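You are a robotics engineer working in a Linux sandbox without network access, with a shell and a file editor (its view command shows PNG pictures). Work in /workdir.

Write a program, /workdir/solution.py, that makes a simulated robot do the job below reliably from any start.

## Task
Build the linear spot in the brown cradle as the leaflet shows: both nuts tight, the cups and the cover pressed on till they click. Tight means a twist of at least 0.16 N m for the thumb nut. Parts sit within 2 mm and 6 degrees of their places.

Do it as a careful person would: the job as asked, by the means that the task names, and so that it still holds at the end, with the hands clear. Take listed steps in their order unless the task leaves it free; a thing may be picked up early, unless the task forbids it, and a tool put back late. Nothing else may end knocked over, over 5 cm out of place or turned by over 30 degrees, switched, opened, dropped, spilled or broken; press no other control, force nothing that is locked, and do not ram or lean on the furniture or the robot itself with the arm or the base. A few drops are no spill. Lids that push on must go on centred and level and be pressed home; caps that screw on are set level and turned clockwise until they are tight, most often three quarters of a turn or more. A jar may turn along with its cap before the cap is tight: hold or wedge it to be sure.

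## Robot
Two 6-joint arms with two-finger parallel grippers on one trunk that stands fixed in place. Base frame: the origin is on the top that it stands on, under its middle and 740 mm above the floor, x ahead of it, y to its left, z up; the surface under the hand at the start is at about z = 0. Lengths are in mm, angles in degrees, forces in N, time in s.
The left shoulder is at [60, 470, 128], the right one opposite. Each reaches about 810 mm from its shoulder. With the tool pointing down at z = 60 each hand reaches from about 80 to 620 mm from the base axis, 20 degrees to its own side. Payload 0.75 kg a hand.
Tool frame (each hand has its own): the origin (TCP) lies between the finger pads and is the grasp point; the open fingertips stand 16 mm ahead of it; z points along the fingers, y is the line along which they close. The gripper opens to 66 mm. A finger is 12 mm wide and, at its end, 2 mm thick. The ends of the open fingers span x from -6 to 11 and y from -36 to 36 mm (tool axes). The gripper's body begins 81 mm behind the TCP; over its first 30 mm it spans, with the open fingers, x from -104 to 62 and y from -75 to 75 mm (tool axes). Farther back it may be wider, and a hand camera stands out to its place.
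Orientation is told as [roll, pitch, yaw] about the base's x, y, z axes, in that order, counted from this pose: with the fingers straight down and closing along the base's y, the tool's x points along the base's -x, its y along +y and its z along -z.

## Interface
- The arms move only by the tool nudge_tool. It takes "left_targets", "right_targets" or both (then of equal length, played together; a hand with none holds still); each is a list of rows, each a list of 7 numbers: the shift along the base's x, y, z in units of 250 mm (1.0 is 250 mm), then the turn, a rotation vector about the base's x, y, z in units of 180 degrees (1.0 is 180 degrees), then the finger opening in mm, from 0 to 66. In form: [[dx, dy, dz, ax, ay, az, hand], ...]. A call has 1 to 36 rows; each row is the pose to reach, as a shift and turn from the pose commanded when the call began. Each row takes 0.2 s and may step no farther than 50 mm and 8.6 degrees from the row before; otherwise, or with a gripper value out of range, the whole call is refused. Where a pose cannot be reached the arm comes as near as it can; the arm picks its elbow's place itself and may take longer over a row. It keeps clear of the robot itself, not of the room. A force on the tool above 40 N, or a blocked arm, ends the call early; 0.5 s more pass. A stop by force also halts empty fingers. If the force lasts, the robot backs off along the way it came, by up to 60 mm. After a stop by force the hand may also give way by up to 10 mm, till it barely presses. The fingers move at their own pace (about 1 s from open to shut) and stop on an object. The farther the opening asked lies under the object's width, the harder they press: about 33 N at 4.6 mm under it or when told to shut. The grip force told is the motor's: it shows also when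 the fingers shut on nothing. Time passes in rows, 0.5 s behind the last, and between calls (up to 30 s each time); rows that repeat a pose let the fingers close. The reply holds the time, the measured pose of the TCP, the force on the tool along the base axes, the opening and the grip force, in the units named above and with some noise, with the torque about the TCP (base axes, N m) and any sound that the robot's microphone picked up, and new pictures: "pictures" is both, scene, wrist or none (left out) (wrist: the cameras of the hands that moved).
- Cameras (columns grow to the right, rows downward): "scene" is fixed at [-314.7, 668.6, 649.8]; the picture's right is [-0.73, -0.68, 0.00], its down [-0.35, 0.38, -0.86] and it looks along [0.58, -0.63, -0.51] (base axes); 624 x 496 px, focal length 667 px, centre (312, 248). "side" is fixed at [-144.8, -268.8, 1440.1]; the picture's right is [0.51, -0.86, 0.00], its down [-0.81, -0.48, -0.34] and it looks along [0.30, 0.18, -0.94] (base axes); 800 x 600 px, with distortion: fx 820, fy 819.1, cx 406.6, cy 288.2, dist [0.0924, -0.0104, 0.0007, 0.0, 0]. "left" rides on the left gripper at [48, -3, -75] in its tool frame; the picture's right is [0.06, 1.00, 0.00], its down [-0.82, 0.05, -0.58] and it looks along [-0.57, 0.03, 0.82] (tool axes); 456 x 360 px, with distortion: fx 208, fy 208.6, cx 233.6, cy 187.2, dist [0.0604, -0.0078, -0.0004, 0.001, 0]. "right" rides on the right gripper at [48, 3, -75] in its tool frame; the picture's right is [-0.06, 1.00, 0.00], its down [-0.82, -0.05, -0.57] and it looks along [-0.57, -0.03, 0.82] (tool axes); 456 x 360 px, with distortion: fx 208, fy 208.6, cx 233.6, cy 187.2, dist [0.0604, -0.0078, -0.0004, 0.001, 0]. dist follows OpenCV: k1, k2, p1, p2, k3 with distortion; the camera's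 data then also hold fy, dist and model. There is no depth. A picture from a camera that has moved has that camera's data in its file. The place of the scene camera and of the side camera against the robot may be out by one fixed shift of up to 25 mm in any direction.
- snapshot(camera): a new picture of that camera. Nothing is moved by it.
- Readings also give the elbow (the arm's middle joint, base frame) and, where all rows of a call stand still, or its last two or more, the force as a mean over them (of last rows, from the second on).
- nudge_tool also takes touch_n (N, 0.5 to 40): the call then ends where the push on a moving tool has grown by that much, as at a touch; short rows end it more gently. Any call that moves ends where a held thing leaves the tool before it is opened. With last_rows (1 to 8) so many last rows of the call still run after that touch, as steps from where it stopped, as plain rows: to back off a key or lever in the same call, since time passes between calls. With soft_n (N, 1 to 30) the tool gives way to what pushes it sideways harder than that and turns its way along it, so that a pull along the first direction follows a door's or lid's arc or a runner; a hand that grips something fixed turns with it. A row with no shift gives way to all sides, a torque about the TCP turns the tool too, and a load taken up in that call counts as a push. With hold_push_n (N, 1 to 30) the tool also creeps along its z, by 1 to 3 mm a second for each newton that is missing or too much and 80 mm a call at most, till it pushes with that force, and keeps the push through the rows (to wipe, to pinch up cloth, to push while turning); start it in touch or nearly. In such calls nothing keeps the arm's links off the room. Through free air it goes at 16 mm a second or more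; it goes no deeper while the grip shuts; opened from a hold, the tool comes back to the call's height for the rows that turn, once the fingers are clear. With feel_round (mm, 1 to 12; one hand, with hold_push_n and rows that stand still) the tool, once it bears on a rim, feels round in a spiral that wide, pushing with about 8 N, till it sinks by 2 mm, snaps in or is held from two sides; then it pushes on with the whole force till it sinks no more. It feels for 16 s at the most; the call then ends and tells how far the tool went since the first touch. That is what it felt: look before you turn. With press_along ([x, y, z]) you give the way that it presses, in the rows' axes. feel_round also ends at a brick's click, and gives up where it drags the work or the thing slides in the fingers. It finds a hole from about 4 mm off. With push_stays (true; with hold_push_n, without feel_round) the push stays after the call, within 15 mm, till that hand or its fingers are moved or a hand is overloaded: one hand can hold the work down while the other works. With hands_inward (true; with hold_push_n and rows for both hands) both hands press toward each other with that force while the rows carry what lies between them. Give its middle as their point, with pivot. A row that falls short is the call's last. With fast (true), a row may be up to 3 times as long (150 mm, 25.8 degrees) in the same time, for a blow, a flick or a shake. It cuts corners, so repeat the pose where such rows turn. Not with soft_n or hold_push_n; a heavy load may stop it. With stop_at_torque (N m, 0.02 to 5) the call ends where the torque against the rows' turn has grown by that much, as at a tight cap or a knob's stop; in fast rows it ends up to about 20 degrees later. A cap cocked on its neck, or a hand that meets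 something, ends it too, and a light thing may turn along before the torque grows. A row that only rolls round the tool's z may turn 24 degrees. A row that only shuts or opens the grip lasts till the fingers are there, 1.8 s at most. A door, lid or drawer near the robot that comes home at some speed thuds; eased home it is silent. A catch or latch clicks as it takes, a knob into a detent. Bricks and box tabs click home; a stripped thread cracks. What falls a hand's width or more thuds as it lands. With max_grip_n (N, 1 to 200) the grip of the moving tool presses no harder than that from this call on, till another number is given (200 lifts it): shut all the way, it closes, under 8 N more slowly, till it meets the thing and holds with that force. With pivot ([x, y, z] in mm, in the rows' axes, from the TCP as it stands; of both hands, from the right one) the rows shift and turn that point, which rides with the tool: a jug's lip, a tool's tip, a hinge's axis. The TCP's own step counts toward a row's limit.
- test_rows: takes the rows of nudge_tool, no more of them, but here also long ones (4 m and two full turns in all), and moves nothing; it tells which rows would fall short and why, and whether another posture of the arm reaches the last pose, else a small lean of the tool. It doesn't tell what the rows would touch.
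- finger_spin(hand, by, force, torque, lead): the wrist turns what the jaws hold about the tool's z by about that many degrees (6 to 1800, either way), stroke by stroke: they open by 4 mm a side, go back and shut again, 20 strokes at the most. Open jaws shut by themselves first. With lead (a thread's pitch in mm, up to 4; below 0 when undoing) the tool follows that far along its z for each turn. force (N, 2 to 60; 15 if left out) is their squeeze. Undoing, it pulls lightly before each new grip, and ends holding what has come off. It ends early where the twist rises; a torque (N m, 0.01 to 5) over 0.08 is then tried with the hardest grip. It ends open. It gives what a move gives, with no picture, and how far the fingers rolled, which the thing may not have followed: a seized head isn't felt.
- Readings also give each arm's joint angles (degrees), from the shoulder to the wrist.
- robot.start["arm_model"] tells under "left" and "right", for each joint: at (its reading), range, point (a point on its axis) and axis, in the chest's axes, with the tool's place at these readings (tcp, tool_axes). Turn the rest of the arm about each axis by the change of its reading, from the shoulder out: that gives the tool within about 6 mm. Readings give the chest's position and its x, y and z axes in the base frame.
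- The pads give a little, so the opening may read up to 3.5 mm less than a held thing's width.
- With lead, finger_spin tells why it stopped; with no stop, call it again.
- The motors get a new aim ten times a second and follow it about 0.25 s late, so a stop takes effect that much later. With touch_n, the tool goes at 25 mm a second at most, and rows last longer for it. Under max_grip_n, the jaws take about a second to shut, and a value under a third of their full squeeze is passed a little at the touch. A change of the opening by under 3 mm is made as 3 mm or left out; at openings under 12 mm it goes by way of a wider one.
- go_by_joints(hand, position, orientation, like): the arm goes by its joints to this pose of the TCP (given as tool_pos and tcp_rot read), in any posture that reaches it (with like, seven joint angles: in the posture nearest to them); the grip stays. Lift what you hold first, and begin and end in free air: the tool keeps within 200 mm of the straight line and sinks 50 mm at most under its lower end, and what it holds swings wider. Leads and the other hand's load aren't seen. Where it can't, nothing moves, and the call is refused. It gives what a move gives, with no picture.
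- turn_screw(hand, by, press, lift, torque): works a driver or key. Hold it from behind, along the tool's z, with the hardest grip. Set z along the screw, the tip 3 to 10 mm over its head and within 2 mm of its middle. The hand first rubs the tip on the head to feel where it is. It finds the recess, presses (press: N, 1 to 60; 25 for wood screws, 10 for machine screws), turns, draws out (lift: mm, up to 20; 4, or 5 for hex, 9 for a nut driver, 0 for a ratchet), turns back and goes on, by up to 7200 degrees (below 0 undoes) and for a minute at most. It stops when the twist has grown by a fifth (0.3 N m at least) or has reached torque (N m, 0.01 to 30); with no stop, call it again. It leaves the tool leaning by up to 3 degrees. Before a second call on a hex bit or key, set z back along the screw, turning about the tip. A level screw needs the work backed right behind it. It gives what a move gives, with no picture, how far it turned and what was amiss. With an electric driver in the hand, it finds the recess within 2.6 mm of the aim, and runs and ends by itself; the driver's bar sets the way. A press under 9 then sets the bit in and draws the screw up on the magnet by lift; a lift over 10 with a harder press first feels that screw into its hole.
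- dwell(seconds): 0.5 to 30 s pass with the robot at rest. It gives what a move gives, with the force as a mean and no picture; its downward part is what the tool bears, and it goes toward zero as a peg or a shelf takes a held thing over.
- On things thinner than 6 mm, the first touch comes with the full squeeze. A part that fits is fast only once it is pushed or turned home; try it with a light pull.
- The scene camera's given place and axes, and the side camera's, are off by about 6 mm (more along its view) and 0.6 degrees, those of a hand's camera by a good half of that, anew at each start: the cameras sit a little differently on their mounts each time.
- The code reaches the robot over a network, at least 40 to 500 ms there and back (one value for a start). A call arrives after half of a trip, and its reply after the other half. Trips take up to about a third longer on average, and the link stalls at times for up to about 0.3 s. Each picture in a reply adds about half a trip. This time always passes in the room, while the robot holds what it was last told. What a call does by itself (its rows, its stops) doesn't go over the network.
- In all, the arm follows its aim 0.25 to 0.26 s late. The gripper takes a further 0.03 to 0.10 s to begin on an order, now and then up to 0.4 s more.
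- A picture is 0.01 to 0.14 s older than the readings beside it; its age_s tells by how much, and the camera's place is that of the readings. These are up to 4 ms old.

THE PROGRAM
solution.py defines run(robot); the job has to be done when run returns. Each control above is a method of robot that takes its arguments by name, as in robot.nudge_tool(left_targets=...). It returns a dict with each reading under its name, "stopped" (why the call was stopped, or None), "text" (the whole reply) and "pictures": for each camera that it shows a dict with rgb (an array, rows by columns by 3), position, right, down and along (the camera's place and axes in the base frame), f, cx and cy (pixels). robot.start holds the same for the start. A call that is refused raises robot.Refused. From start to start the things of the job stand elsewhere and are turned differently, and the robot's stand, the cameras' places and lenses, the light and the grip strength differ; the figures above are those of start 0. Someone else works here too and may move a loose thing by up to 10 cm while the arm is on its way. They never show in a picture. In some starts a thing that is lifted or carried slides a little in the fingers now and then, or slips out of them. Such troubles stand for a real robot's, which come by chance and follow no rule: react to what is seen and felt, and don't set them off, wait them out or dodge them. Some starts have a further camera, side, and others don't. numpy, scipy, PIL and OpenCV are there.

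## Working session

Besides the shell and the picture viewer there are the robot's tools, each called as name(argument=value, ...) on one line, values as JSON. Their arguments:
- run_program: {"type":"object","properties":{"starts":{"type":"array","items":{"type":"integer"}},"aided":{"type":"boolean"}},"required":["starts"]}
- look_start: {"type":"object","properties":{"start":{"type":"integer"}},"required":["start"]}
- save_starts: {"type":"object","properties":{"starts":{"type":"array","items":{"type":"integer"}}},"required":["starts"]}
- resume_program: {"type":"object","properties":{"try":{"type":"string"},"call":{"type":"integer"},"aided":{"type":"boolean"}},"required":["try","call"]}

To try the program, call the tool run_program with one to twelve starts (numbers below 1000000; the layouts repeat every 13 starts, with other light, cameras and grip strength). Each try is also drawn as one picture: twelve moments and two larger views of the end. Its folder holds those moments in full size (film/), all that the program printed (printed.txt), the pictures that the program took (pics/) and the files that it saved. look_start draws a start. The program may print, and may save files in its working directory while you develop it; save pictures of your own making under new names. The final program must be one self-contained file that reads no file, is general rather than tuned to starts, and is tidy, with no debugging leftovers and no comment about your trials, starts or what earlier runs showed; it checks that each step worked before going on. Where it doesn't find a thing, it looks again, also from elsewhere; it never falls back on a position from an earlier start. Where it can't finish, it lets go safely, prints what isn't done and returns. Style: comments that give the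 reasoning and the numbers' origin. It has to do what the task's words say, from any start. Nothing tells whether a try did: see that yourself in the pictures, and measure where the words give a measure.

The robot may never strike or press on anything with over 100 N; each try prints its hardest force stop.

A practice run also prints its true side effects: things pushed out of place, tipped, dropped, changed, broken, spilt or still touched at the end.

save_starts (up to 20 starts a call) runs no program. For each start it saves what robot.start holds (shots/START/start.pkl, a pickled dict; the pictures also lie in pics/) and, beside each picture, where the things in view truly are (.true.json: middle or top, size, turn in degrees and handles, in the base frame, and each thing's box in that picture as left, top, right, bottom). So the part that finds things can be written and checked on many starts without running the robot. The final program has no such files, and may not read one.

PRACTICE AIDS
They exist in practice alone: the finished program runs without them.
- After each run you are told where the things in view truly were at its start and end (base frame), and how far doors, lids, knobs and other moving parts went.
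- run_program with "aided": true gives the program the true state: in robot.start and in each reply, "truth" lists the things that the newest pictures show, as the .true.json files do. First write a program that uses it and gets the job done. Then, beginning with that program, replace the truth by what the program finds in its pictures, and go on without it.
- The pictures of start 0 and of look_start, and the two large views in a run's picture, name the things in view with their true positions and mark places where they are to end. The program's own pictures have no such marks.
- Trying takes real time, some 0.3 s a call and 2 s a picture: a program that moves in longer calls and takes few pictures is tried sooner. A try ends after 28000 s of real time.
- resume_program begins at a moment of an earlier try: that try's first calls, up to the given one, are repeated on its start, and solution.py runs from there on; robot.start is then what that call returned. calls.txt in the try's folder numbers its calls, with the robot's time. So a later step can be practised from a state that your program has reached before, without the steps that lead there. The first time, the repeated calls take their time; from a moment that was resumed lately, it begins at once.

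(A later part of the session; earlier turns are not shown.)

```bash
cd /workdir; cat > dev/cam.py <<'E'
import numpy as np, cv2, json, pickle
def K(p): return np.array([[p['f'],0,p['cx']],[0,p.get('fy',p['f']),p['cy']],[0,0,1.]])
def D(p): return np.array(p.get('dist',[0,0,0,0,0]),float)
def Rc(p): return np.array([p['right'],p['down'],p['along']],float).T
def ray(p,uv):
    uv=np.array(uv,float).reshape(-1,1,2)
    n=cv2.undistortPoints(uv,K(p),D(p)).reshape(-1,2)
    d=np.c_[n,np.ones(len(n))]@Rc(p).T
    return d/np.linalg.norm(d,axis=1,keepdims=True)
def onz(p,uv,z=0):
    d=ray(p,uv); o=np.array(p['position'],float)
    return o+d*((z-o[2])/d[:,2:3])
def tri(obs):
    A=np.zeros((3,3));b=np.zeros(3)
    for p,uv in obs:
        d=ray(p,uv)[0];M=np.eye(3)-np.outer(d,d);A+=M;b+=M@np.array(p['position'])
    return np.linalg.solve(A,b)
def proj(p,X):
    X=(np.array(X,float).reshape(-1,3)-np.array(p['position']))@Rc(p)
    return cv2.projectPoints(X,np.zeros(3),np.zeros(3),K(p),D(p))[0].reshape(-1,2)
E
cd dev; python3 - <<'E'
from cam import *
d=pickle.load(open('../shots/0/start.pkl','rb'))['pictures']
print(onz(d['side'],[(410,158),(605,255)]))
print(tri([(d['side'],(455,16)),(d['scene'],(72,118))]))
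print(onz(d['side'],[(368,226),(501,296),(480,338),(347,262)],8))
E
```

```text
[[ 547.29665546  136.81719614    0.        ]
 [ 557.271367   -285.70722034    0.        ]]
[711.77764291 147.59539628 254.73846703]
[[ 376.20252996  128.4134999     8.        ]
 [ 381.6385657  -157.84103442    8.        ]
 [ 290.81889363 -163.92448078    8.        ]
 [ 292.83031444  123.2265442     8.        ]]
```

```bash
cd /workdir; cat > dev/lib0.py <<'E'
import numpy as np, pickle, math
from scipy.spatial.transform import Rotation as Rot
R0=np.diag([-1.,1,-1])
def rpy(r,p,y): return Rot.from_euler('xyz',[r,p,y],degrees=True).as_matrix()@R0
class Bot:
    def __init__(s,robot):
        s.r=robot; s.last=robot.start; s.log=[]
        s.cp={h:np.array(robot.start[h+'_tool_pos'],float) for h in('left','right')}
        s.cR={h:rpy(*robot.start[h+'_tcp_rot']) for h in('left','right')}
        s.g={h:66. for h in('left','right')}
    def pos(s,h): return np.array(s.last[h+'_tool_pos'],float)
    def rot(s,h): return rpy(*s.last[h+'_tcp_rot'])
    def rec(s,tag,rep):
        s.last=rep; s.log.append((tag,{k:v for k,v in rep.items()},{h:(s.cp[h].copy(),s.cR[h].copy()) for h in s.cp})); return rep
    def move(s,h,p=None,R=None,g=None,step=30,astep=7,hold=0,tag='',**kw):
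        p=s.cp[h] if p is None else np.array(p,float); R=s.cR[h] if R is None else R
        g=s.g[h] if g is None else g
        d=p-s.cp[h]; w=Rot.from_matrix(R@s.cR[h].T).as_rotvec(degrees=True)
        n=max(1,math.ceil(np.linalg.norm(d)/step),math.ceil(np.linalg.norm(w)/astep)); n=min(n,36-hold)
        rows=[[*(d*k/n/250),*(w*k/n/180),g] for k in range(1,n+1)]
        rows+=[rows[-1]]*hold
        kw.setdefault('pictures','none')
        rep=s.r.nudge_tool(**{h+'_targets':[[float(x) for x in r] for r in rows]},**kw)
        s.cp[h]=p;s.cR[h]=R;s.g[h]=g
        if rep['stopped']: print('STOP',tag,rep['stopped'])
        return s.rec(tag,rep)
    def snap(s,c,tag=''):
        return s.rec(tag,s.r.snapshot(camera=c))['pictures'][c]
    def save(s,n='log.pkl'): pickle.dump(s.log,open(n,'wb'))
E
cat > dev/e1.py <<'E'
def run(robot):
    b=Bot(robot)
    up=np.array([162,0,255.]);up/=np.linalg.norm(up); n=np.array([-up[2],0,up[0]])
    R=rpy(0,-40,0)
    def view(h,y,s):
        c=np.array([552,y,0])+up*s+n*135
        p=c-R@np.array([48,0,-75.])
        r=b.move(h,p,R,hold=2,pictures='wrist',tag='leaf')
        print(h,np.round(p,1),r[h+'_tool_pos'],r[h+'_tcp_rot'],r[h+'_wrist_force'],r['t'])
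    b.move('right',[330,-380,250])
    b.move('left',[400,80,260],R)
    for s in (205,125,45):
        for y in (80,-22):view('left',y,s)
    b.move('left',[380,80,260]);b.move('left',[330,330,260],rpy(0,0,0))
    b.move('right',[400,-200,260],R)
    for s in (205,125,45):
        for y in (-125,-228):view('right',y,s)
    b.move('right',[380,-200,260])
    print(b.last['text'])
    b.save()
E
cat dev/lib0.py dev/e1.py > solution.py
```

```text
(no output)
```

run_program(starts=[0], aided=true)

```text
start 0: the program ran to its end; ended at 36 s after 18 calls; force stops 0; side effects: none; picture: runs/002_start0/film.png
truly, at the start (base frame, mm): heat sink middle [77.0, 219.0, 27.0], turned 77.0 degrees; copper bar middle [220.0, 327.0, 2.0], turned -98.0 degrees; led strip middle [362.0, 295.0, 15.0], turned -90.0 degrees; lens carrier middle [450.0, 237.0, 4.0], turned 155.0 degrees; spring clip middle [563.0, -363.0, 8.0], turned 99.0 degrees; spring clip middle [292.0, -386.0, 8.0], turned -79.0 degrees; cell lens middle [113.0, -3.0, 8.0], turned -161.0 degrees; cell lens middle [256.0, -12.0, 8.0], turned -151.0 degrees; cell lens middle [467.0, -465.0, 8.0], turned 14.0 degrees; cell lens middle [462.0, 24.0, 8.0], turned -163.0 degrees; thumb nut middle [268.0, 160.0, 7.0], turned 98.0 degrees; thumb nut middle [434.0, 72.0, 7.0], turned 114.0 degrees; glare cup middle [491.0, -43.0, 10.0], turned -69.0 degrees; glare cup middle [385.0, -164.0, 10.0], turned -94.0 degrees; glare cup middle [219.0, -342.0, 10.0], turned 174.0 degrees; glare cup middle [325.0, -279.0, 10.0], turned 169.0 degrees
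truly, at the end (base frame, mm): heat sink middle [77.0, 219.0, 27.0], turned 77.0 degrees; copper bar middle [220.0, 327.0, 2.0], turned -98.0 degrees; led strip middle [362.0, 295.0, 15.0], turned -90.0 degrees; lens carrier middle [450.0, 237.0, 4.0], turned 155.0 degrees; spring clip middle [563.0, -363.0, 8.0], turned 99.0 degrees; spring clip middle [292.0, -386.0, 8.0], turned -79.0 degrees; cell lens middle [113.0, -3.0, 8.0], turned -161.0 degrees; cell lens middle [256.0, -12.0, 8.0], turned -151.0 degrees; cell lens middle [467.0, -465.0, 8.0], turned 14.0 degrees; thumb nut middle [268.0, 160.0, 7.0], turned 98.0 degrees; thumb nut middle [434.0, 72.0, 7.0], turned 114.0 degrees; glare cup middle [491.0, -43.0, 10.0], turned -69.0 degrees; glare cup middle [385.0, -164.0, 10.0], turned -94.0 degrees; glare cup middle [219.0, -342.0, 10.0], turned 174.0 degrees; glare cup middle [325.0, -279.0, 10.0], turned 169.0 degrees; glare cup middle [265.0, -178.0, 10.0], turned -26.0 degrees
left [633.   80.  218.8] [578.1, 80.5, 229.4] [-0.4, -40.0, -0.4] [-1.5, 1.0, 0.0] 5.8
left [633.  -22.  218.8] [578.6, 80.6, 223.9] [0.1, -39.6, -0.6] [-2.5, 2.1, -1.5] 6.6
left [590.1  80.  151.3] [534.1, 179.4, 150.3] [0.7, -39.0, -1.5] [5.9, -3.9, 1.5] 8.8
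left [590.1 -22.  151.3] [532.2, 81.2, 155.9] [0.6, -39.6, -1.4] [-4.2, 5.9, -1.0] 10.7
left [547.2  80.   83.8] [489.9, 180.9, 85.5] [0.6, -39.2, -1.4] [3.5, -4.0, -0.5] 12.7
left [547.2 -22.   83.8] [490.3, 82.3, 91.2] [0.2, -39.7, -0.7] [-4.1, 5.3, -0.6] 14.5
right [ 633.  -125.   218.8] [624.0, -125.5, 210.7] [-0.5, -39.3, 1.0] [-4.6, -3.6, -1.3] 23.7
right [ 633.  -228.   218.8] [628.0, -227.9, 204.8] [-0.4, -38.8, 0.7] [6.9, 5.0, 1.0] 25.7
right [ 590.1 -125.   151.3] [582.9, -129.4, 149.7] [-0.2, -39.7, 0.8] [-0.5, -1.0, 0.1] 27.7
right [ 590.1 -228.   151.3] [582.3, -229.2, 138.9] [-0.4, -39.0, 0.7] [4.0, 3.2, -0.3] 29.5
right [ 547.2 -125.    83.8] [535.3, -131.8, 80.0] [-0.5, -39.5, 1.0] [-4.3, -3.7, 0.8] 31.6
right [ 547.2 -228.    83.8] [538.2, -230.6, 75.1] [-0.1, -39.2, 0.4] [3.6, 2.2, -1.4] 33.4
t: 35.8
left_tool_pos: [272.4, 430.5, 275.2]
left_tcp_rot: [-1.1, -0.1, 0.2]
left_wrist_force: [-0.7, -0.4, -1.1]
left_wrist_torque: [0.04, 0.01, 0.0]
left_grip_width: 66.0
left_gripper_force: 0.1
left_joint angles: [9.5, -26.4, 0.0, 106.5, 1.1, 99.7, 9.9]
left_elbow: [-19.0, 482.9, 422.9]
right_tool_pos: [373.9, -204.2, 253.1]
right_tcp_rot: [-1.7, -39.5, 1.8]
right_wrist_force: [0.6, 0.1, -2.3]
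right_wrist_torque: [-0.02, -0.07, 0.06]
right_grip_width: 66.0
right_gripper_force: 0.1
right_joint angles: [55.1, -6.1, 0.0, 100.9, -35.5, 65.1, 63.4]
right_elbow: [75.9, -447.2, 433.2]
right joints allow a turn about the tool's z of: [110.0, -240.0]
chest position: [-0.0, -0.2, 127.9]
chest axes: [[1.0, 0.0, 0.0], [0.0, 1.0, 0.0], [0.0, 0.0, 1.0]]
```

```bash
cd /workdir; ls runs/002_start0 runs/002_start0/pics | head -70; cat runs/002_start0/calls.txt | cut -c1-200 | head -8; python3 - <<'E'
import pickle,cv2,numpy as np
L=pickle.load(open('runs/002_start0/log.pkl','rb'))
ims=[list(r['pictures'].values())[0]['rgb'][::-1,::-1,::-1] for t,r,c in L if t=='leaf']
cv2.imwrite('dev/v/a.png',np.vstack([np.hstack(ims[k:k+4]) for k in (0,4,8)]))
print([k for k in L[3][1]])
print(L[2][1]['text'])
print(L[3][1]['text'])
E
```

```text
runs/002_start0:
calls.txt
film
film.png
log.pkl
pics
printed.txt
solution.py

runs/002_start0/pics:
000_left.json
000_left.png
000_right.json
000_right.png
000_scene.json
000_scene.png
000_side.json
000_side.png
003_left.json
003_left.png
005_left.json
005_left.png
006_left.json
006_left.png
007_left.json
007_left.png
008_left.json
008_left.png
010_left.json
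010_left.png
015_right.json
015_right.png
016_right.json
016_right.png
018_right.json
018_right.png
019_right.json
019_right.png
020_right.json
020_right.png
022_right.json
022_right.png
1 1.8 s nudge_tool
2 3.7 s nudge_tool
3 5.8 s nudge_tool
4 6.6 s nudge_tool
5 8.8 s nudge_tool
6 10.7 s nudge_tool
7 12.7 s nudge_tool
8 14.5 s nudge_tool
['stopped', 'text', 't', 'left_tool_pos', 'left_tcp_rot', 'left_wrist_force', 'left_wrist_torque', 'left_grip_width', 'left_gripper_force', 'left_joint angles', 'left_elbow', 'left hand out of reach, approached as far as the arm can', 'right_tool_pos', 'right_tcp_rot', 'right_wrist_force', 'right_wrist_torque', 'right_grip_width', 'right_gripper_force', 'right_joint angles', 'right_elbow', "left joints allow a turn about the tool's z of", 'chest position', 'chest axes', 'truth', 'pictures']
t: 5.8
left_tool_pos: [578.1, 80.5, 229.4]
left_tcp_rot: [-0.4, -40.0, -0.4]
left_wrist_force: [-1.5, 1.0, 0.0]
left_wrist_torque: [-0.03, -0.07, -0.03]
left_grip_width: 66.0
left_gripper_force: 0.0
left_joint angles: [44.8, 51.7, 0.0, 15.6, -26.6, 82.3, 40.5]
left_elbow: [253.1, 278.0, 267.0]
left hand out of reach, approached as far as the arm can: row 7 (row 7: the arm is stretched; short by 25.0 mm and 0.0 degrees)
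right_tool_pos: [331.4, -378.1, 252.5]
right_tcp_rot: [-0.2, 1.0, 0.3]
right_wrist_force: [2.5, 0.2, 0.4]
right_wrist_torque: [0.0, -0.01, -0.03]
right_grip_width: 66.0
right_gripper_force: 0.1
right_joint angles: [18.6, -13.0, 0.0, 99.4, 0.1, 94.6, 18.2]
right_elbow: [51.0, -472.9, 434.0]
left joints allow a turn about the tool's z of: [210.0, -130.0]
chest position: [-0.0, -0.2, 127.9]
chest axes: [[1.0, 0.0, 0.0], [0.0, 1.0, 0.0], [0.0, 0.0, 1.0]]
t: 6.6
left_tool_pos: [578.6, 80.6, 223.9]
left_tcp_rot: [0.1, -39.6, -0.6]
left_wrist_force: [-2.5, 2.1, -1.5]
left_wrist_torque: [-0.04, -0.02, 0.05]
left_grip_width: 66.0
left_gripper_force: 0.1
left_joint angles: [44.8, 52.9, 0.0, 14.3, -26.7, 83.1, 40.3]
left_elbow: [254.9, 276.1, 262.0]
left hand out of reach, approached as far as the arm can: row 1 (row 1: the arm is stretched; short by 23.0 mm and 0.0 degrees)
right_tool_pos: [331.3, -378.3, 252.4]
right_tcp_rot: [-0.2, 1.0, 0.3]
right_wrist_force: [2.3, 1.4, 0.3]
right_wrist_torque: [-0.02, -0.04, -0.01]
right_grip_width: 66.0
right_gripper_force: 0.1
right_joint angles: [18.6, -13.0, 0.0, 99.4, 0.1, 94.6, 18.2]
right_elbow: [51.0, -472.9, 434.0]
left joints allow a turn about the tool's z of: [210.0, -130.0]
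chest position: [-0.0, -0.2, 127.9]
chest axes: [[1.0, 0.0, 0.0], [0.0, 1.0, 0.0], [0.0, 0.0, 1.0]]
```

View /workdir/dev/v/a.png

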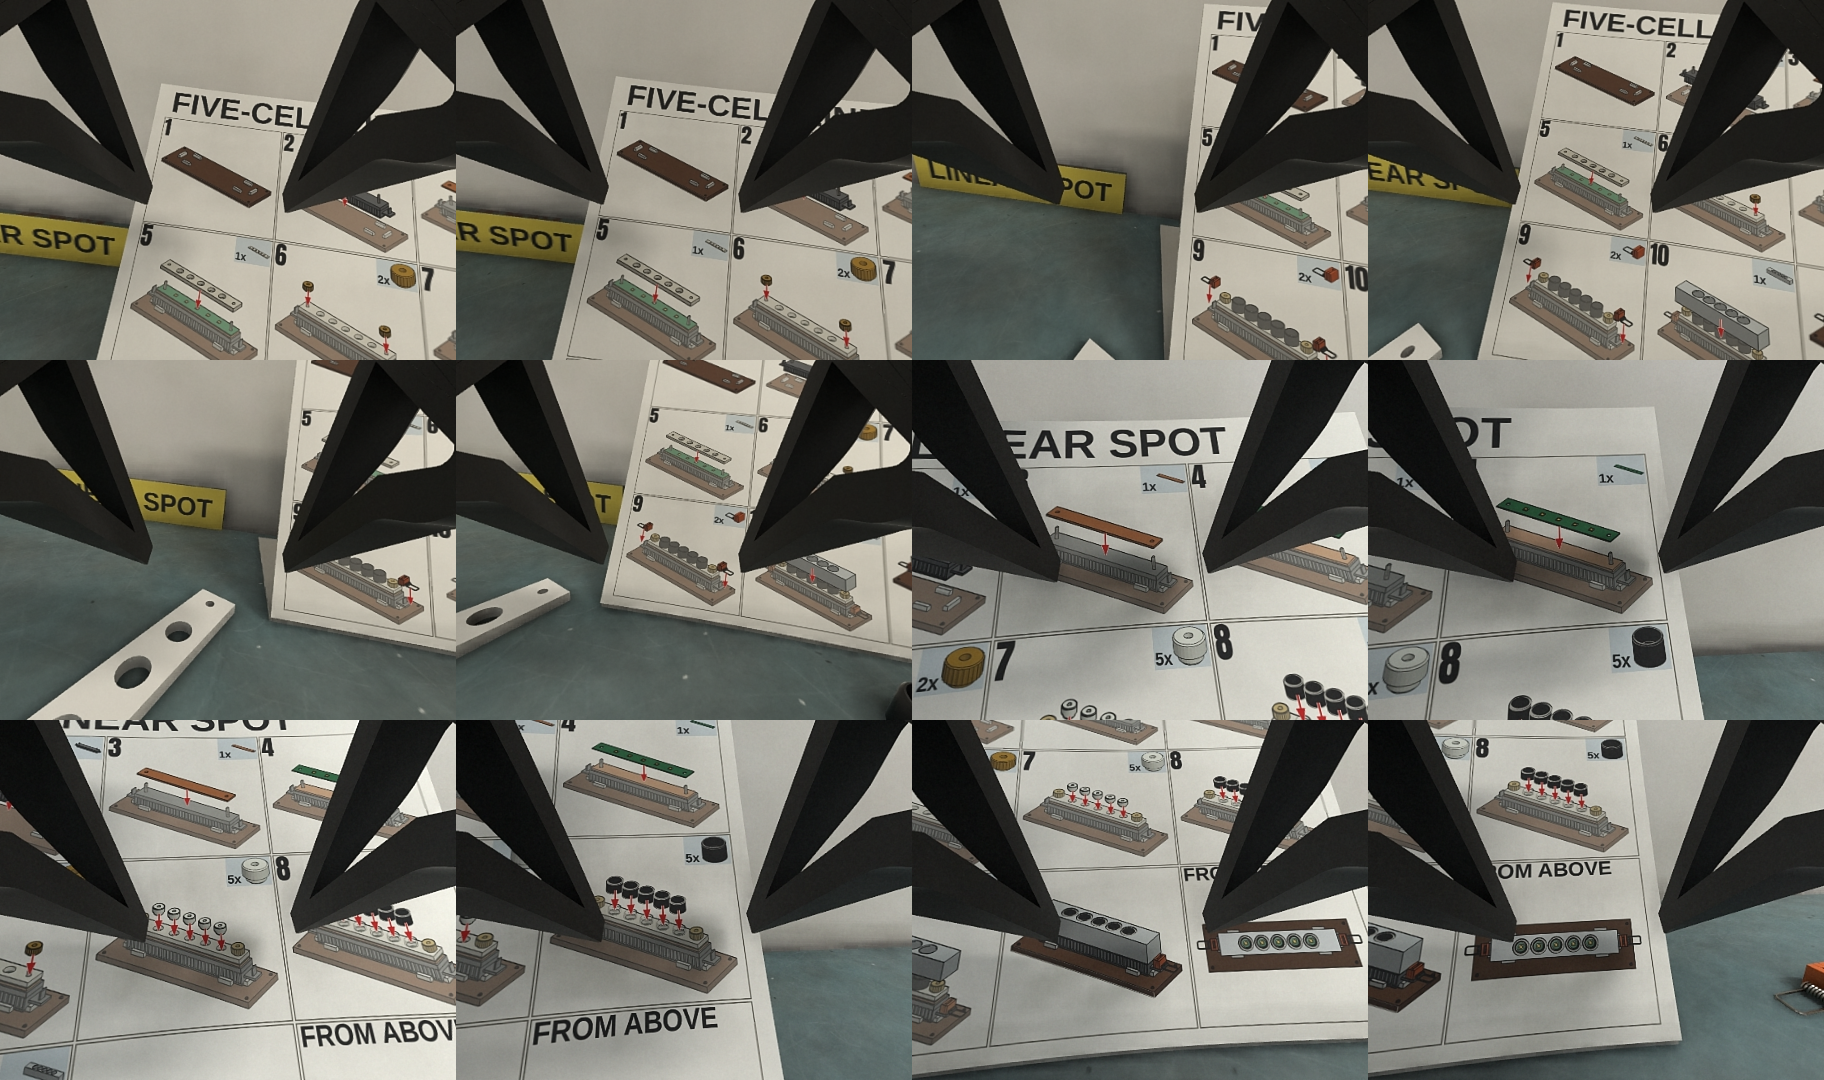

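```bash
cd /workdir; python3 - <<'E'
import pickle,cv2,numpy as np
L=pickle.load(open('runs/002_start0/log.pkl','rb'))
ims=[list(r['pictures'].values())[0]['rgb'][::-1,::-1,::-1] for t,r,c in L if t=='leaf']
def crop(i,x,y,w=180,h=130,k=4): return cv2.resize(ims[i][y:y+h,x:x+w],None,fx=k,fy=k,interpolation=cv2.INTER_CUBIC)
cv2.imwrite('dev/v/a.png',np.vstack([np.hstack([crop(3,125,230),crop(3,270,230)]),np.hstack([crop(10,95,160),crop(11,95,160)])]))
E
```

```text
(no output)
```

View /workdir/dev/v/a.png

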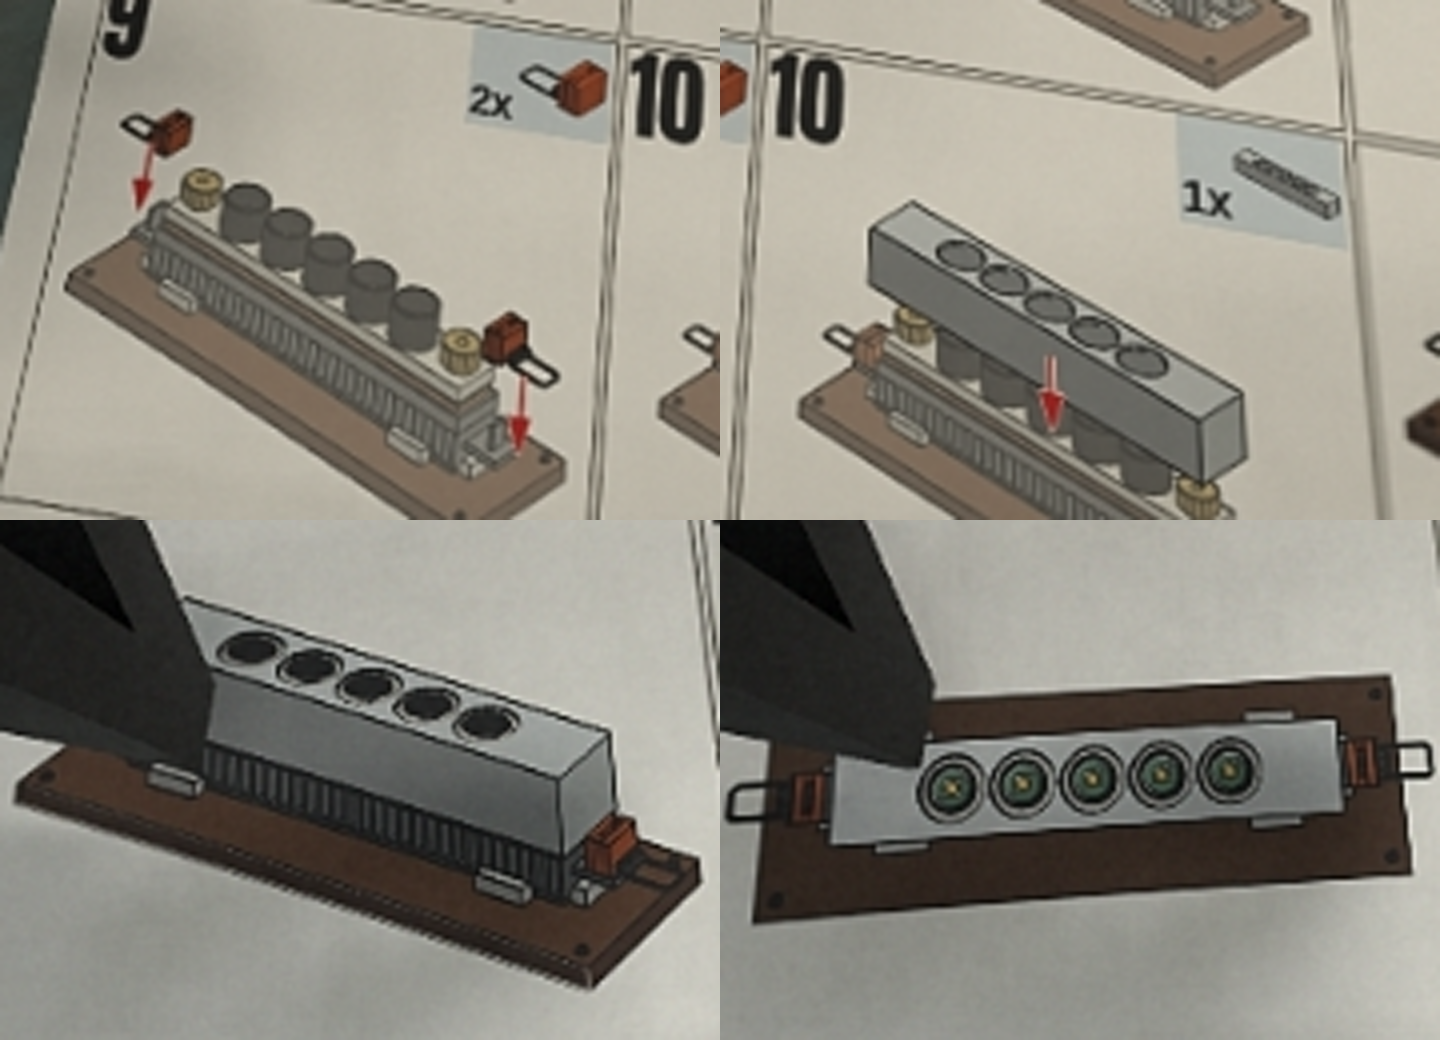

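```bash
cd /workdir
python3 - <<'E'
import pickle,cv2,numpy as np
L=pickle.load(open('runs/002_start0/log.pkl','rb'))
print(L[3][1]['truth'])
print(L[-2][1]['truth'])
E
cat >> dev/lib0.py <<'E'
SH={'left':np.array([60,470,128.]),'right':np.array([60,-470,128.])}
def reach(h,p,R):
    return np.linalg.norm(np.array(p)-R[:,2]*200-SH[h])
def toolR(yaw,tilt=0,roll=0):
    # yaw: heading of camera's forward; tilt: fingers lean forward
    return (Rot.from_euler('z',yaw,degrees=True)*Rot.from_euler('y',-tilt,degrees=True)*Rot.from_euler('x',roll,degrees=True)).as_matrix()@R0
CAMP=np.array([48,0,-75.])
def lookpose(target,yaw,tilt,dist,off=15):
    # target seen 'off' degrees from tool z toward the camera's axis
    R=toolR(yaw,tilt); a=np.radians(off)
    d=R@np.array([-np.sin(a),0,np.cos(a)])
    return np.array(target,float)-d*dist-R@CAMP,R
E
cat > dev/e2.py <<'E'
def run(robot):
    b=Bot(robot)
    def view(h,tag,t,yaw,tilt,dist,off=15):
        p,R=lookpose(t,yaw,tilt,dist,off)
        if reach(h,p,R)>598: print('skip',tag,reach(h,p,R)); return
        r=b.move(h,p,R,hold=2,pictures='wrist',tag=tag)
        print(tag,np.round(p,1),r[h+'_tool_pos'],r[h+'_tcp_rot'],r[h+'_wrist_force'],r['t'],[k for k in r if 'reach' in k])
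    def up(h,z=160): b.move(h,[*b.cp[h][:2],z])
    b.move('right',[330,-400,220])
    h='left'
    view(h,'cradle',[335,-18,8],-10,15,230,15)
    view(h,'cradle',[335,90,8],-90,10,150,15)
    view(h,'cradle',[335,90,8],0,20,150,15)
    view(h,'nut',[268,160,7],-50,0,125,20)
    view(h,'nut',[268,160,7],-50,35,125,20)
    up(h)
    view(h,'carrier',[450,237,8],-25,0,170,15)
    view(h,'carrier',[380,270,8],-25,0,135,15)
    view(h,'strip',[362,295,16],0,0,170,15)
    view(h,'strip',[362,215,16],-90,0,125,15)
    view(h,'bar',[220,327,4],0,0,170,15)
    view(h,'bar',[208,240,4],-90,0,135,15)
    up(h)
    view(h,'sink',[77,219,30],-20,0,200,15)
    view(h,'sink',[52,110,30],-103,0,140,15)
    view(h,'sink',[52,110,30],-20,0,140,15)
    view(h,'sink',[102,328,30],-103,0,140,15)
    up(h,200);b.move(h,[300,380,220],toolR(0))
    h='right'
    view(h,'clip',[292,-386,8],10,0,125,15)
    view(h,'clip',[292,-386,8],100,0,125,15)
    view(h,'clip',[292,-386,8],10,35,125,20)
    view(h,'cup',[325,-279,10],30,0,125,15)
    view(h,'cup',[325,-279,10],30,35,125,20)
    up(h)
    view(h,'lens',[467,-465,8],0,0,125,15)
    view(h,'lens',[467,-465,8],0,45,125,20)
    up(h)
    view(h,'cover',[450,-320,38],0,0,170,15)
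    view(h,'cover',[450,-320,38],90,0,130,15)
    view(h,'cover',[450,-320,20],0,35,170,15)
    up(h)
    view(h,'cradle',[335,-18,8],10,15,230,15)
    view(h,'cradle',[335,-120,8],90,10,150,15)
    view(h,'cradle',[335,-120,8],0,0,150,15)
    up(h)
    b.save()
E
cat dev/lib0.py dev/e2.py > solution.py
```

```text
[{'name': 'heat sink', 'centre': [77.0, 219.0, 27.0], 'size': [270.0, 36.0, 54.0], 'yaw': 77.0, 'tilt': 0, 'foot_top_z': [0.0, 54.0]}, {'name': 'copper bar', 'centre': [220.0, 327.0, 2.0], 'size': [220.0, 30.0, 4.0], 'yaw': -98.0, 'tilt': 0, 'foot_top_z': [0.0, 4.0]}, {'name': 'led strip', 'centre': [362.0, 295.0, 15.0], 'size': [220.0, 30.0, 2.0], 'yaw': -90.0, 'tilt': 0, 'foot_top_z': [14.0, 16.0]}, {'name': 'lens carrier', 'centre': [450.0, 237.0, 4.0], 'size': [220.0, 32.0, 8.0], 'yaw': 155.0, 'tilt': 0, 'foot_top_z': [0.0, 8.0]}, {'name': 'spring clip', 'centre': [563.0, -363.0, 8.0], 'size': [40.0, 22.0, 16.0], 'yaw': 99.0, 'tilt': 0, 'foot_top_z': [0.0, 16.0]}, {'name': 'spring clip', 'centre': [292.0, -386.0, 8.0], 'size': [40.0, 22.0, 16.0], 'yaw': -79.0, 'tilt': 0, 'foot_top_z': [0.0, 16.0]}, {'name': 'cell lens', 'centre': [113.0, -3.0, 8.0], 'size': [21.0, 20.0, 15.0], 'yaw': -161.0, 'tilt': 0, 'foot_top_z': [0.0, 15.0]}, {'name': 'cell lens', 'centre': [256.0, -12.0, 8.0], 'size': [21.0, 20.0, 15.0], 'yaw': -151.0, 'tilt': 0, 'foot_top_z': [0.0, 15.0]}, {'name': 'cell lens', 'centre': [467.0, -465.0, 8.0], 'size': [21.0, 20.0, 15.0], 'yaw': 14.0, 'tilt': 0, 'foot_top_z': [0.0, 15.0]}, {'name': 'cell lens', 'centre': [462.0, 24.0, 8.0], 'size': [21.0, 20.0, 15.0], 'yaw': -163.0, 'tilt': 0, 'foot_top_z': [0.0, 15.0]}, {'name': 'thumb nut', 'centre': [268.0, 160.0, 7.0], 'size': [23.0, 23.0, 14.0], 'yaw': 98.0, 'tilt': 0, 'foot_top_z': [0.0, 14.0]},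 {'name': 'thumb nut', 'centre': [434.0, 72.0, 7.0], 'size': [23.0, 23.0, 14.0], 'yaw': 114.0, 'tilt': 0, 'foot_top_z': [0.0, 14.0]}, {'name': 'glare cup', 'centre': [491.0, -43.0, 10.0], 'size': [28.0, 28.0, 20.0], 'yaw': -69.0, 'tilt': 0, 'foot_top_z': [0.0, 20.0]}, {'name': 'glare cup', 'centre': [385.0, -164.0, 10.0], 'size': [28.0, 28.0, 20.0], 'yaw': -94.0, 'tilt': 0, 'foot_top_z': [0.0, 20.0]}, {'name': 'glare cup', 'centre': [219.0, -342.0, 10.0], 'size': [28.0, 28.0, 20.0], 'yaw': 174.0, 'tilt': 0, 'foot_top_z': [0.0, 20.0]}, {'name': 'glare cup', 'centre': [325.0, -279.0, 10.0], 'size': [28.0, 28.0, 20.0], 'yaw': 169.0, 'tilt': 0, 'foot_top_z': [0.0, 20.0]}]
[{'name': 'heat sink', 'centre': [77.0, 219.0, 27.0], 'size': [270.0, 36.0, 54.0], 'yaw': 77.0, 'tilt': 0, 'foot_top_z': [0.0, 54.0]}, {'name': 'copper bar', 'centre': [220.0, 327.0, 2.0], 'size': [220.0, 30.0, 4.0], 'yaw': -98.0, 'tilt': 0, 'foot_top_z': [0.0, 4.0]}, {'name': 'led strip', 'centre': [362.0, 295.0, 15.0], 'size': [220.0, 30.0, 2.0], 'yaw': -90.0, 'tilt': 0, 'foot_top_z': [14.0, 16.0]}, {'name': 'lens carrier', 'centre': [450.0, 237.0, 4.0], 'size': [220.0, 32.0, 8.0], 'yaw': 155.0, 'tilt': 0, 'foot_top_z': [0.0, 8.0]}, {'name': 'spring clip', 'centre': [563.0, -363.0, 8.0], 'size': [40.0, 22.0, 16.0], 'yaw': 99.0, 'tilt': 0, 'foot_top_z': [0.0, 16.0]}, {'name': 'spring clip', 'centre': [292.0, -386.0, 8.0], 'size': [40.0, 22.0, 16.0], 'yaw': -79.0, 'tilt': 0, 'foot_top_z': [0.0, 16.0]}, {'name': 'cell lens', 'centre': [113.0, -3.0, 8.0], 'size': [21.0, 20.0, 15.0], 'yaw': -161.0, 'tilt': 0, 'foot_top_z': [0.0, 15.0]}, {'name': 'cell lens', 'centre': [256.0, -12.0, 8.0], 'size': [21.0, 20.0, 15.0], 'yaw': -151.0, 'tilt': 0, 'foot_top_z': [0.0, 15.0]}, {'name': 'cell lens', 'centre': [467.0, -465.0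, 8.0], 'size': [21.0, 20.0, 15.0], 'yaw': 14.0, 'tilt': 0, 'foot_top_z': [0.0, 15.0]}, {'name': 'thumb nut', 'centre': [268.0, 160.0, 7.0], 'size': [23.0, 23.0, 14.0], 'yaw': 98.0, 'tilt': 0, 'foot_top_z': [0.0, 14.0]}, {'name': 'thumb nut', 'centre': [434.0, 72.0, 7.0], 'size': [23.0, 23.0, 14.0], 'yaw': 114.0, 'tilt': 0, 'foot_top_z': [0.0, 14.0]}, {'name': 'glare cup', 'centre': [491.0, -43.0, 10.0], 'size': [28.0, 28.0, 20.0], 'yaw': -69.0, 'tilt': 0, 'foot_top_z': [0.0, 20.0]}, {'name': 'glare cup', 'centre': [385.0, -164.0, 10.0], 'size': [28.0, 28.0, 20.0], 'yaw': -94.0, 'tilt': 0, 'foot_top_z': [0.0, 20.0]}, {'name': 'glare cup', 'centre': [219.0, -342.0, 10.0], 'size': [28.0, 28.0, 20.0], 'yaw': 174.0, 'tilt': 0, 'foot_top_z': [0.0, 20.0]}, {'name': 'glare cup', 'centre': [325.0, -279.0, 10.0], 'size': [28.0, 28.0, 20.0], 'yaw': 169.0, 'tilt': 0, 'foot_top_z': [0.0, 20.0]}, {'name': 'glare cup', 'centre': [265.0, -178.0, 10.0], 'size': [28.0, 28.0, 20.0], 'yaw': -26.0, 'tilt': 0, 'foot_top_z': [0.0, 20.0]}]
```

run_program(starts=[0], aided=true)

```text
start 0: the program ran to its end; ended at 99 s after 37 calls; force stops 0; side effects: none; picture: runs/003_start0/film.png
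truly, at the start (base frame, mm): heat sink middle [77.0, 219.0, 27.0], turned 77.0 degrees; copper bar middle [220.0, 327.0, 2.0], turned -98.0 degrees; led strip middle [362.0, 295.0, 15.0], turned -90.0 degrees; lens carrier middle [450.0, 237.0, 4.0], turned 155.0 degrees; spring clip middle [563.0, -363.0, 8.0], turned 99.0 degrees; spring clip middle [292.0, -386.0, 8.0], turned -79.0 degrees; cell lens middle [113.0, -3.0, 8.0], turned -161.0 degrees; cell lens middle [256.0, -12.0, 8.0], turned -151.0 degrees; cell lens middle [467.0, -465.0, 8.0], turned 14.0 degrees; cell lens middle [462.0, 24.0, 8.0], turned -163.0 degrees; thumb nut middle [268.0, 160.0, 7.0], turned 98.0 degrees; thumb nut middle [434.0, 72.0, 7.0], turned 114.0 degrees; glare cup middle [491.0, -43.0, 10.0], turned -69.0 degrees; glare cup middle [385.0, -164.0, 10.0], turned -94.0 degrees; glare cup middle [219.0, -342.0, 10.0], turned 174.0 degrees; glare cup middle [325.0, -279.0, 10.0], turned 169.0 degrees
truly, at the end (base frame, mm): heat sink middle [77.0, 219.0, 27.0], turned 77.0 degrees; copper bar middle [220.0, 327.0, 2.0], turned -98.0 degrees; led strip middle [362.0, 295.0, 15.0], turned -90.0 degrees; lens carrier middle [450.0, 237.0, 4.0], turned 155.0 degrees; spring clip middle [563.0, -363.0, 8.0], turned 99.0 degrees; spring clip middle [292.0, -386.0, 8.0], turned -79.0 degrees; cell lens middle [113.0, -3.0, 8.0], turned -161.0 degrees; cell lens middle [50.0, -170.0, 8.0], turned -163.0 degrees; cell lens middle [256.0, -12.0, 8.0], turned -151.0 degrees; cell lens middle [467.0, -465.0, 8.0], turned 14.0 degrees; thumb nut middle [268.0, 160.0, 7.0], turned 98.0 degrees; thumb nut middle [434.0, 72.0, 7.0], turned 114.0 degrees; glare cup middle [491.0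, -43.0, 10.0], turned -69.0 degrees; glare cup middle [385.0, -164.0, 10.0], turned -94.0 degrees; glare cup middle [219.0, -342.0, 10.0], turned 174.0 degrees; glare cup middle [325.0, -279.0, 10.0], turned 169.0 degrees
4] 4.0 []
cradle [335.   93.1  78.4] [333.4, 94.3, 79.1] [-1.6, -9.8, -89.9] [2.3, -2.4, 0.2] 7.4 []
cradle [319.7  90.   76.8] [317.3, 95.4, 78.5] [0.2, -19.8, -0.7] [-1.7, 4.3, 0.1] 11.0 []
nut [271.4 156.   49.5] [269.0, 157.1, 49.4] [-0.8, 0.4, -49.9] [2.2, -4.0, -1.2] 13.7 []
nut [255.1 175.4  44.8] [255.3, 178.1, 47.7] [-0.8, -34.5, -49.8] [1.9, -2.9, -1.5] 15.7 []
carrier [453.6 235.3  97.2] [449.4, 237.4, 99.5] [-1.2, 0.3, -25.4] [-4.4, 2.8, -0.9] 19.7 []
carrier [391.8 264.5  63.4] [392.5, 267.5, 63.8] [-1.0, 0.8, -25.2] [4.3, -1.8, 0.4] 21.3 []
strip [366.  295.  105.2] [364.8, 293.0, 107.8] [-0.6, 0.4, -0.4] [3.0, -2.1, 0.0] 23.1 []
strip [362.  199.4  61.7] [358.5, 206.1, 64.8] [-2.1, 0.0, -89.3] [-3.5, 3.0, -0.3] 26.8 []
bar [224.  327.   93.2] [224.3, 326.6, 100.6] [-0.7, -0.3, -0.1] [2.1, -2.1, 1.1] 30.4 []
bar [208.  226.9  59.4] [205.5, 233.2, 64.4] [-1.6, 0.1, -89.5] [-1.9, 2.8, 0.7] 34.0 []
sink [ 73.5 220.3 148.2] [73.8, 221.2, 154.3] [-0.3, -0.5, -20.0] [1.1, -2.7, 0.4] 38.4 []
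sink [49.4 98.5 90.2] [50.1, 105.3, 93.5] [-1.2, 0.5, -102.6] [-0.1, 3.4, -0.1] 41.9 []
sink [ 63.1 106.   90.2] [61.6, 107.7, 91.9] [0.1, -0.1, -20.7] [0.5, -5.4, 0.0] 45.3 []
sink [ 99.4 316.5  90.2] [99.3, 315.9, 99.0] [-1.3, -0.4, -102.8] [-0.6, -2.1, 0.4] 48.7 []
clip [ 307.4 -383.3   53.7] [307.2, -385.2, 60.0] [0.8, -0.5, 9.3] [0.8, -0.4, 1.5] 55.9 []
clip [ 289.3 -370.6   53.7] [290.0, -372.2, 58.3] [1.7, -0.7, 99.2] [1.9, 1.4, -0.7] 59.5 []
clip [ 272.2 -389.5   45.8] [272.3, -389.9, 51.9] [0.6, -35.3, 10.0] [3.6, 1.2, 0.0] 63.5 []
cup [ 338.6 -271.2   55.7] [334.7, -275.3, 57.3] [0.4, 0.2, 29.4] [-3.2, -1.7, -0.3] 65.7 []
cup [ 307.6 -289.    47.8] [307.8, -290.3, 51.8] [0.5, -34.8, 29.8] [2.9, 1.1, -0.9] 67.7 []
lens [ 482.6 -465.    53.7] [477.3, -463.1, 52.7] [0.9, 0.5, 0.4] [-4.4, 0.2, -0.8] 71.9 []
lens [ 440.7 -465.    41.7] [441.7, -466.0, 46.3] [0.9, -45.3, -0.3] [3.7, -1.3, 1.1] 74.4 []
cover [ 454.  -320.   127.2] [449.6, -324.2, 127.2] [0.3, 0.2, 0.1] [-3.8, -1.5, -1.1] 78.4 []
cover [ 450.  -305.6   88.6] [451.1, -308.1, 94.2] [1.5, -0.6, 89.3] [1.3, 0.1, 1.1] 82.0 []
cover [ 402.1 -320.    95.4] [402.5, -321.1, 95.7] [0.1, -35.0, 0.4] [3.6, 2.0, 0.0] 85.8 []
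cradle [286.5 -26.5 147.2] [285.9, -31.0, 143.5] [-0.5, -15.1, 10.3] [-1.8, -5.3, -0.6] 90.2 []
cradle [ 335.  -123.1   78.4] [333.4, -122.3, 82.6] [1.0, -10.4, 89.8] [0.1, 0.9, 1.3] 93.7 []
cradle [ 344.2 -120.    77.9] [342.4, -124.4, 78.2] [-0.2, 0.0, 0.2] [-2.2, -3.8, 0.2] 97.3 []
```

```bash
cd /workdir; cat > dev/sheet.py <<'E'
import pickle,cv2,numpy as np,sys
def sheet(ims,out,n=4,k=1,labels=None):
    ims=[cv2.resize(np.ascontiguousarray(i),None,fx=k,fy=k,interpolation=cv2.INTER_CUBIC) if k!=1 else np.ascontiguousarray(i) for i in ims]
    H=max(i.shape[0] for i in ims);W=max(i.shape[1] for i in ims)
    ims=[cv2.copyMakeBorder(i,0,H-i.shape[0],0,W-i.shape[1],0) for i in ims]
    if labels:
        for i,l in zip(ims,labels): cv2.putText(i,str(l),(4,H-8),0,0.55,(0,255,255),1,cv2.LINE_AA)
    while len(ims)%n: ims.append(ims[0]*0)
    cv2.imwrite(out,np.vstack([np.hstack(ims[j:j+n]) for j in range(0,len(ims),n)]))
def pics(run):
    L=pickle.load(open(run+'/log.pkl','rb'))
    return [(t,c,p,r) for t,r,_ in L for c,p in (r.get('pictures') or {}).items()]
E
cd dev; python3 - <<'E'
from sheet import *
P=pics('../runs/003_start0')
sheet([p['rgb'][:300,:,::-1] for t,c,p,r in P[:15]],'v/a.png',4,labels=[f'{i} {x[0]}' for i,x in enumerate(P)])
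sheet([p['rgb'][:300,:,::-1] for t,c,p,r in P[15:]],'v/b.png',4,labels=[f'{i+15} {x[0]}' for i,x in enumerate(P[15:])])
E
```

```text
(no output)
```

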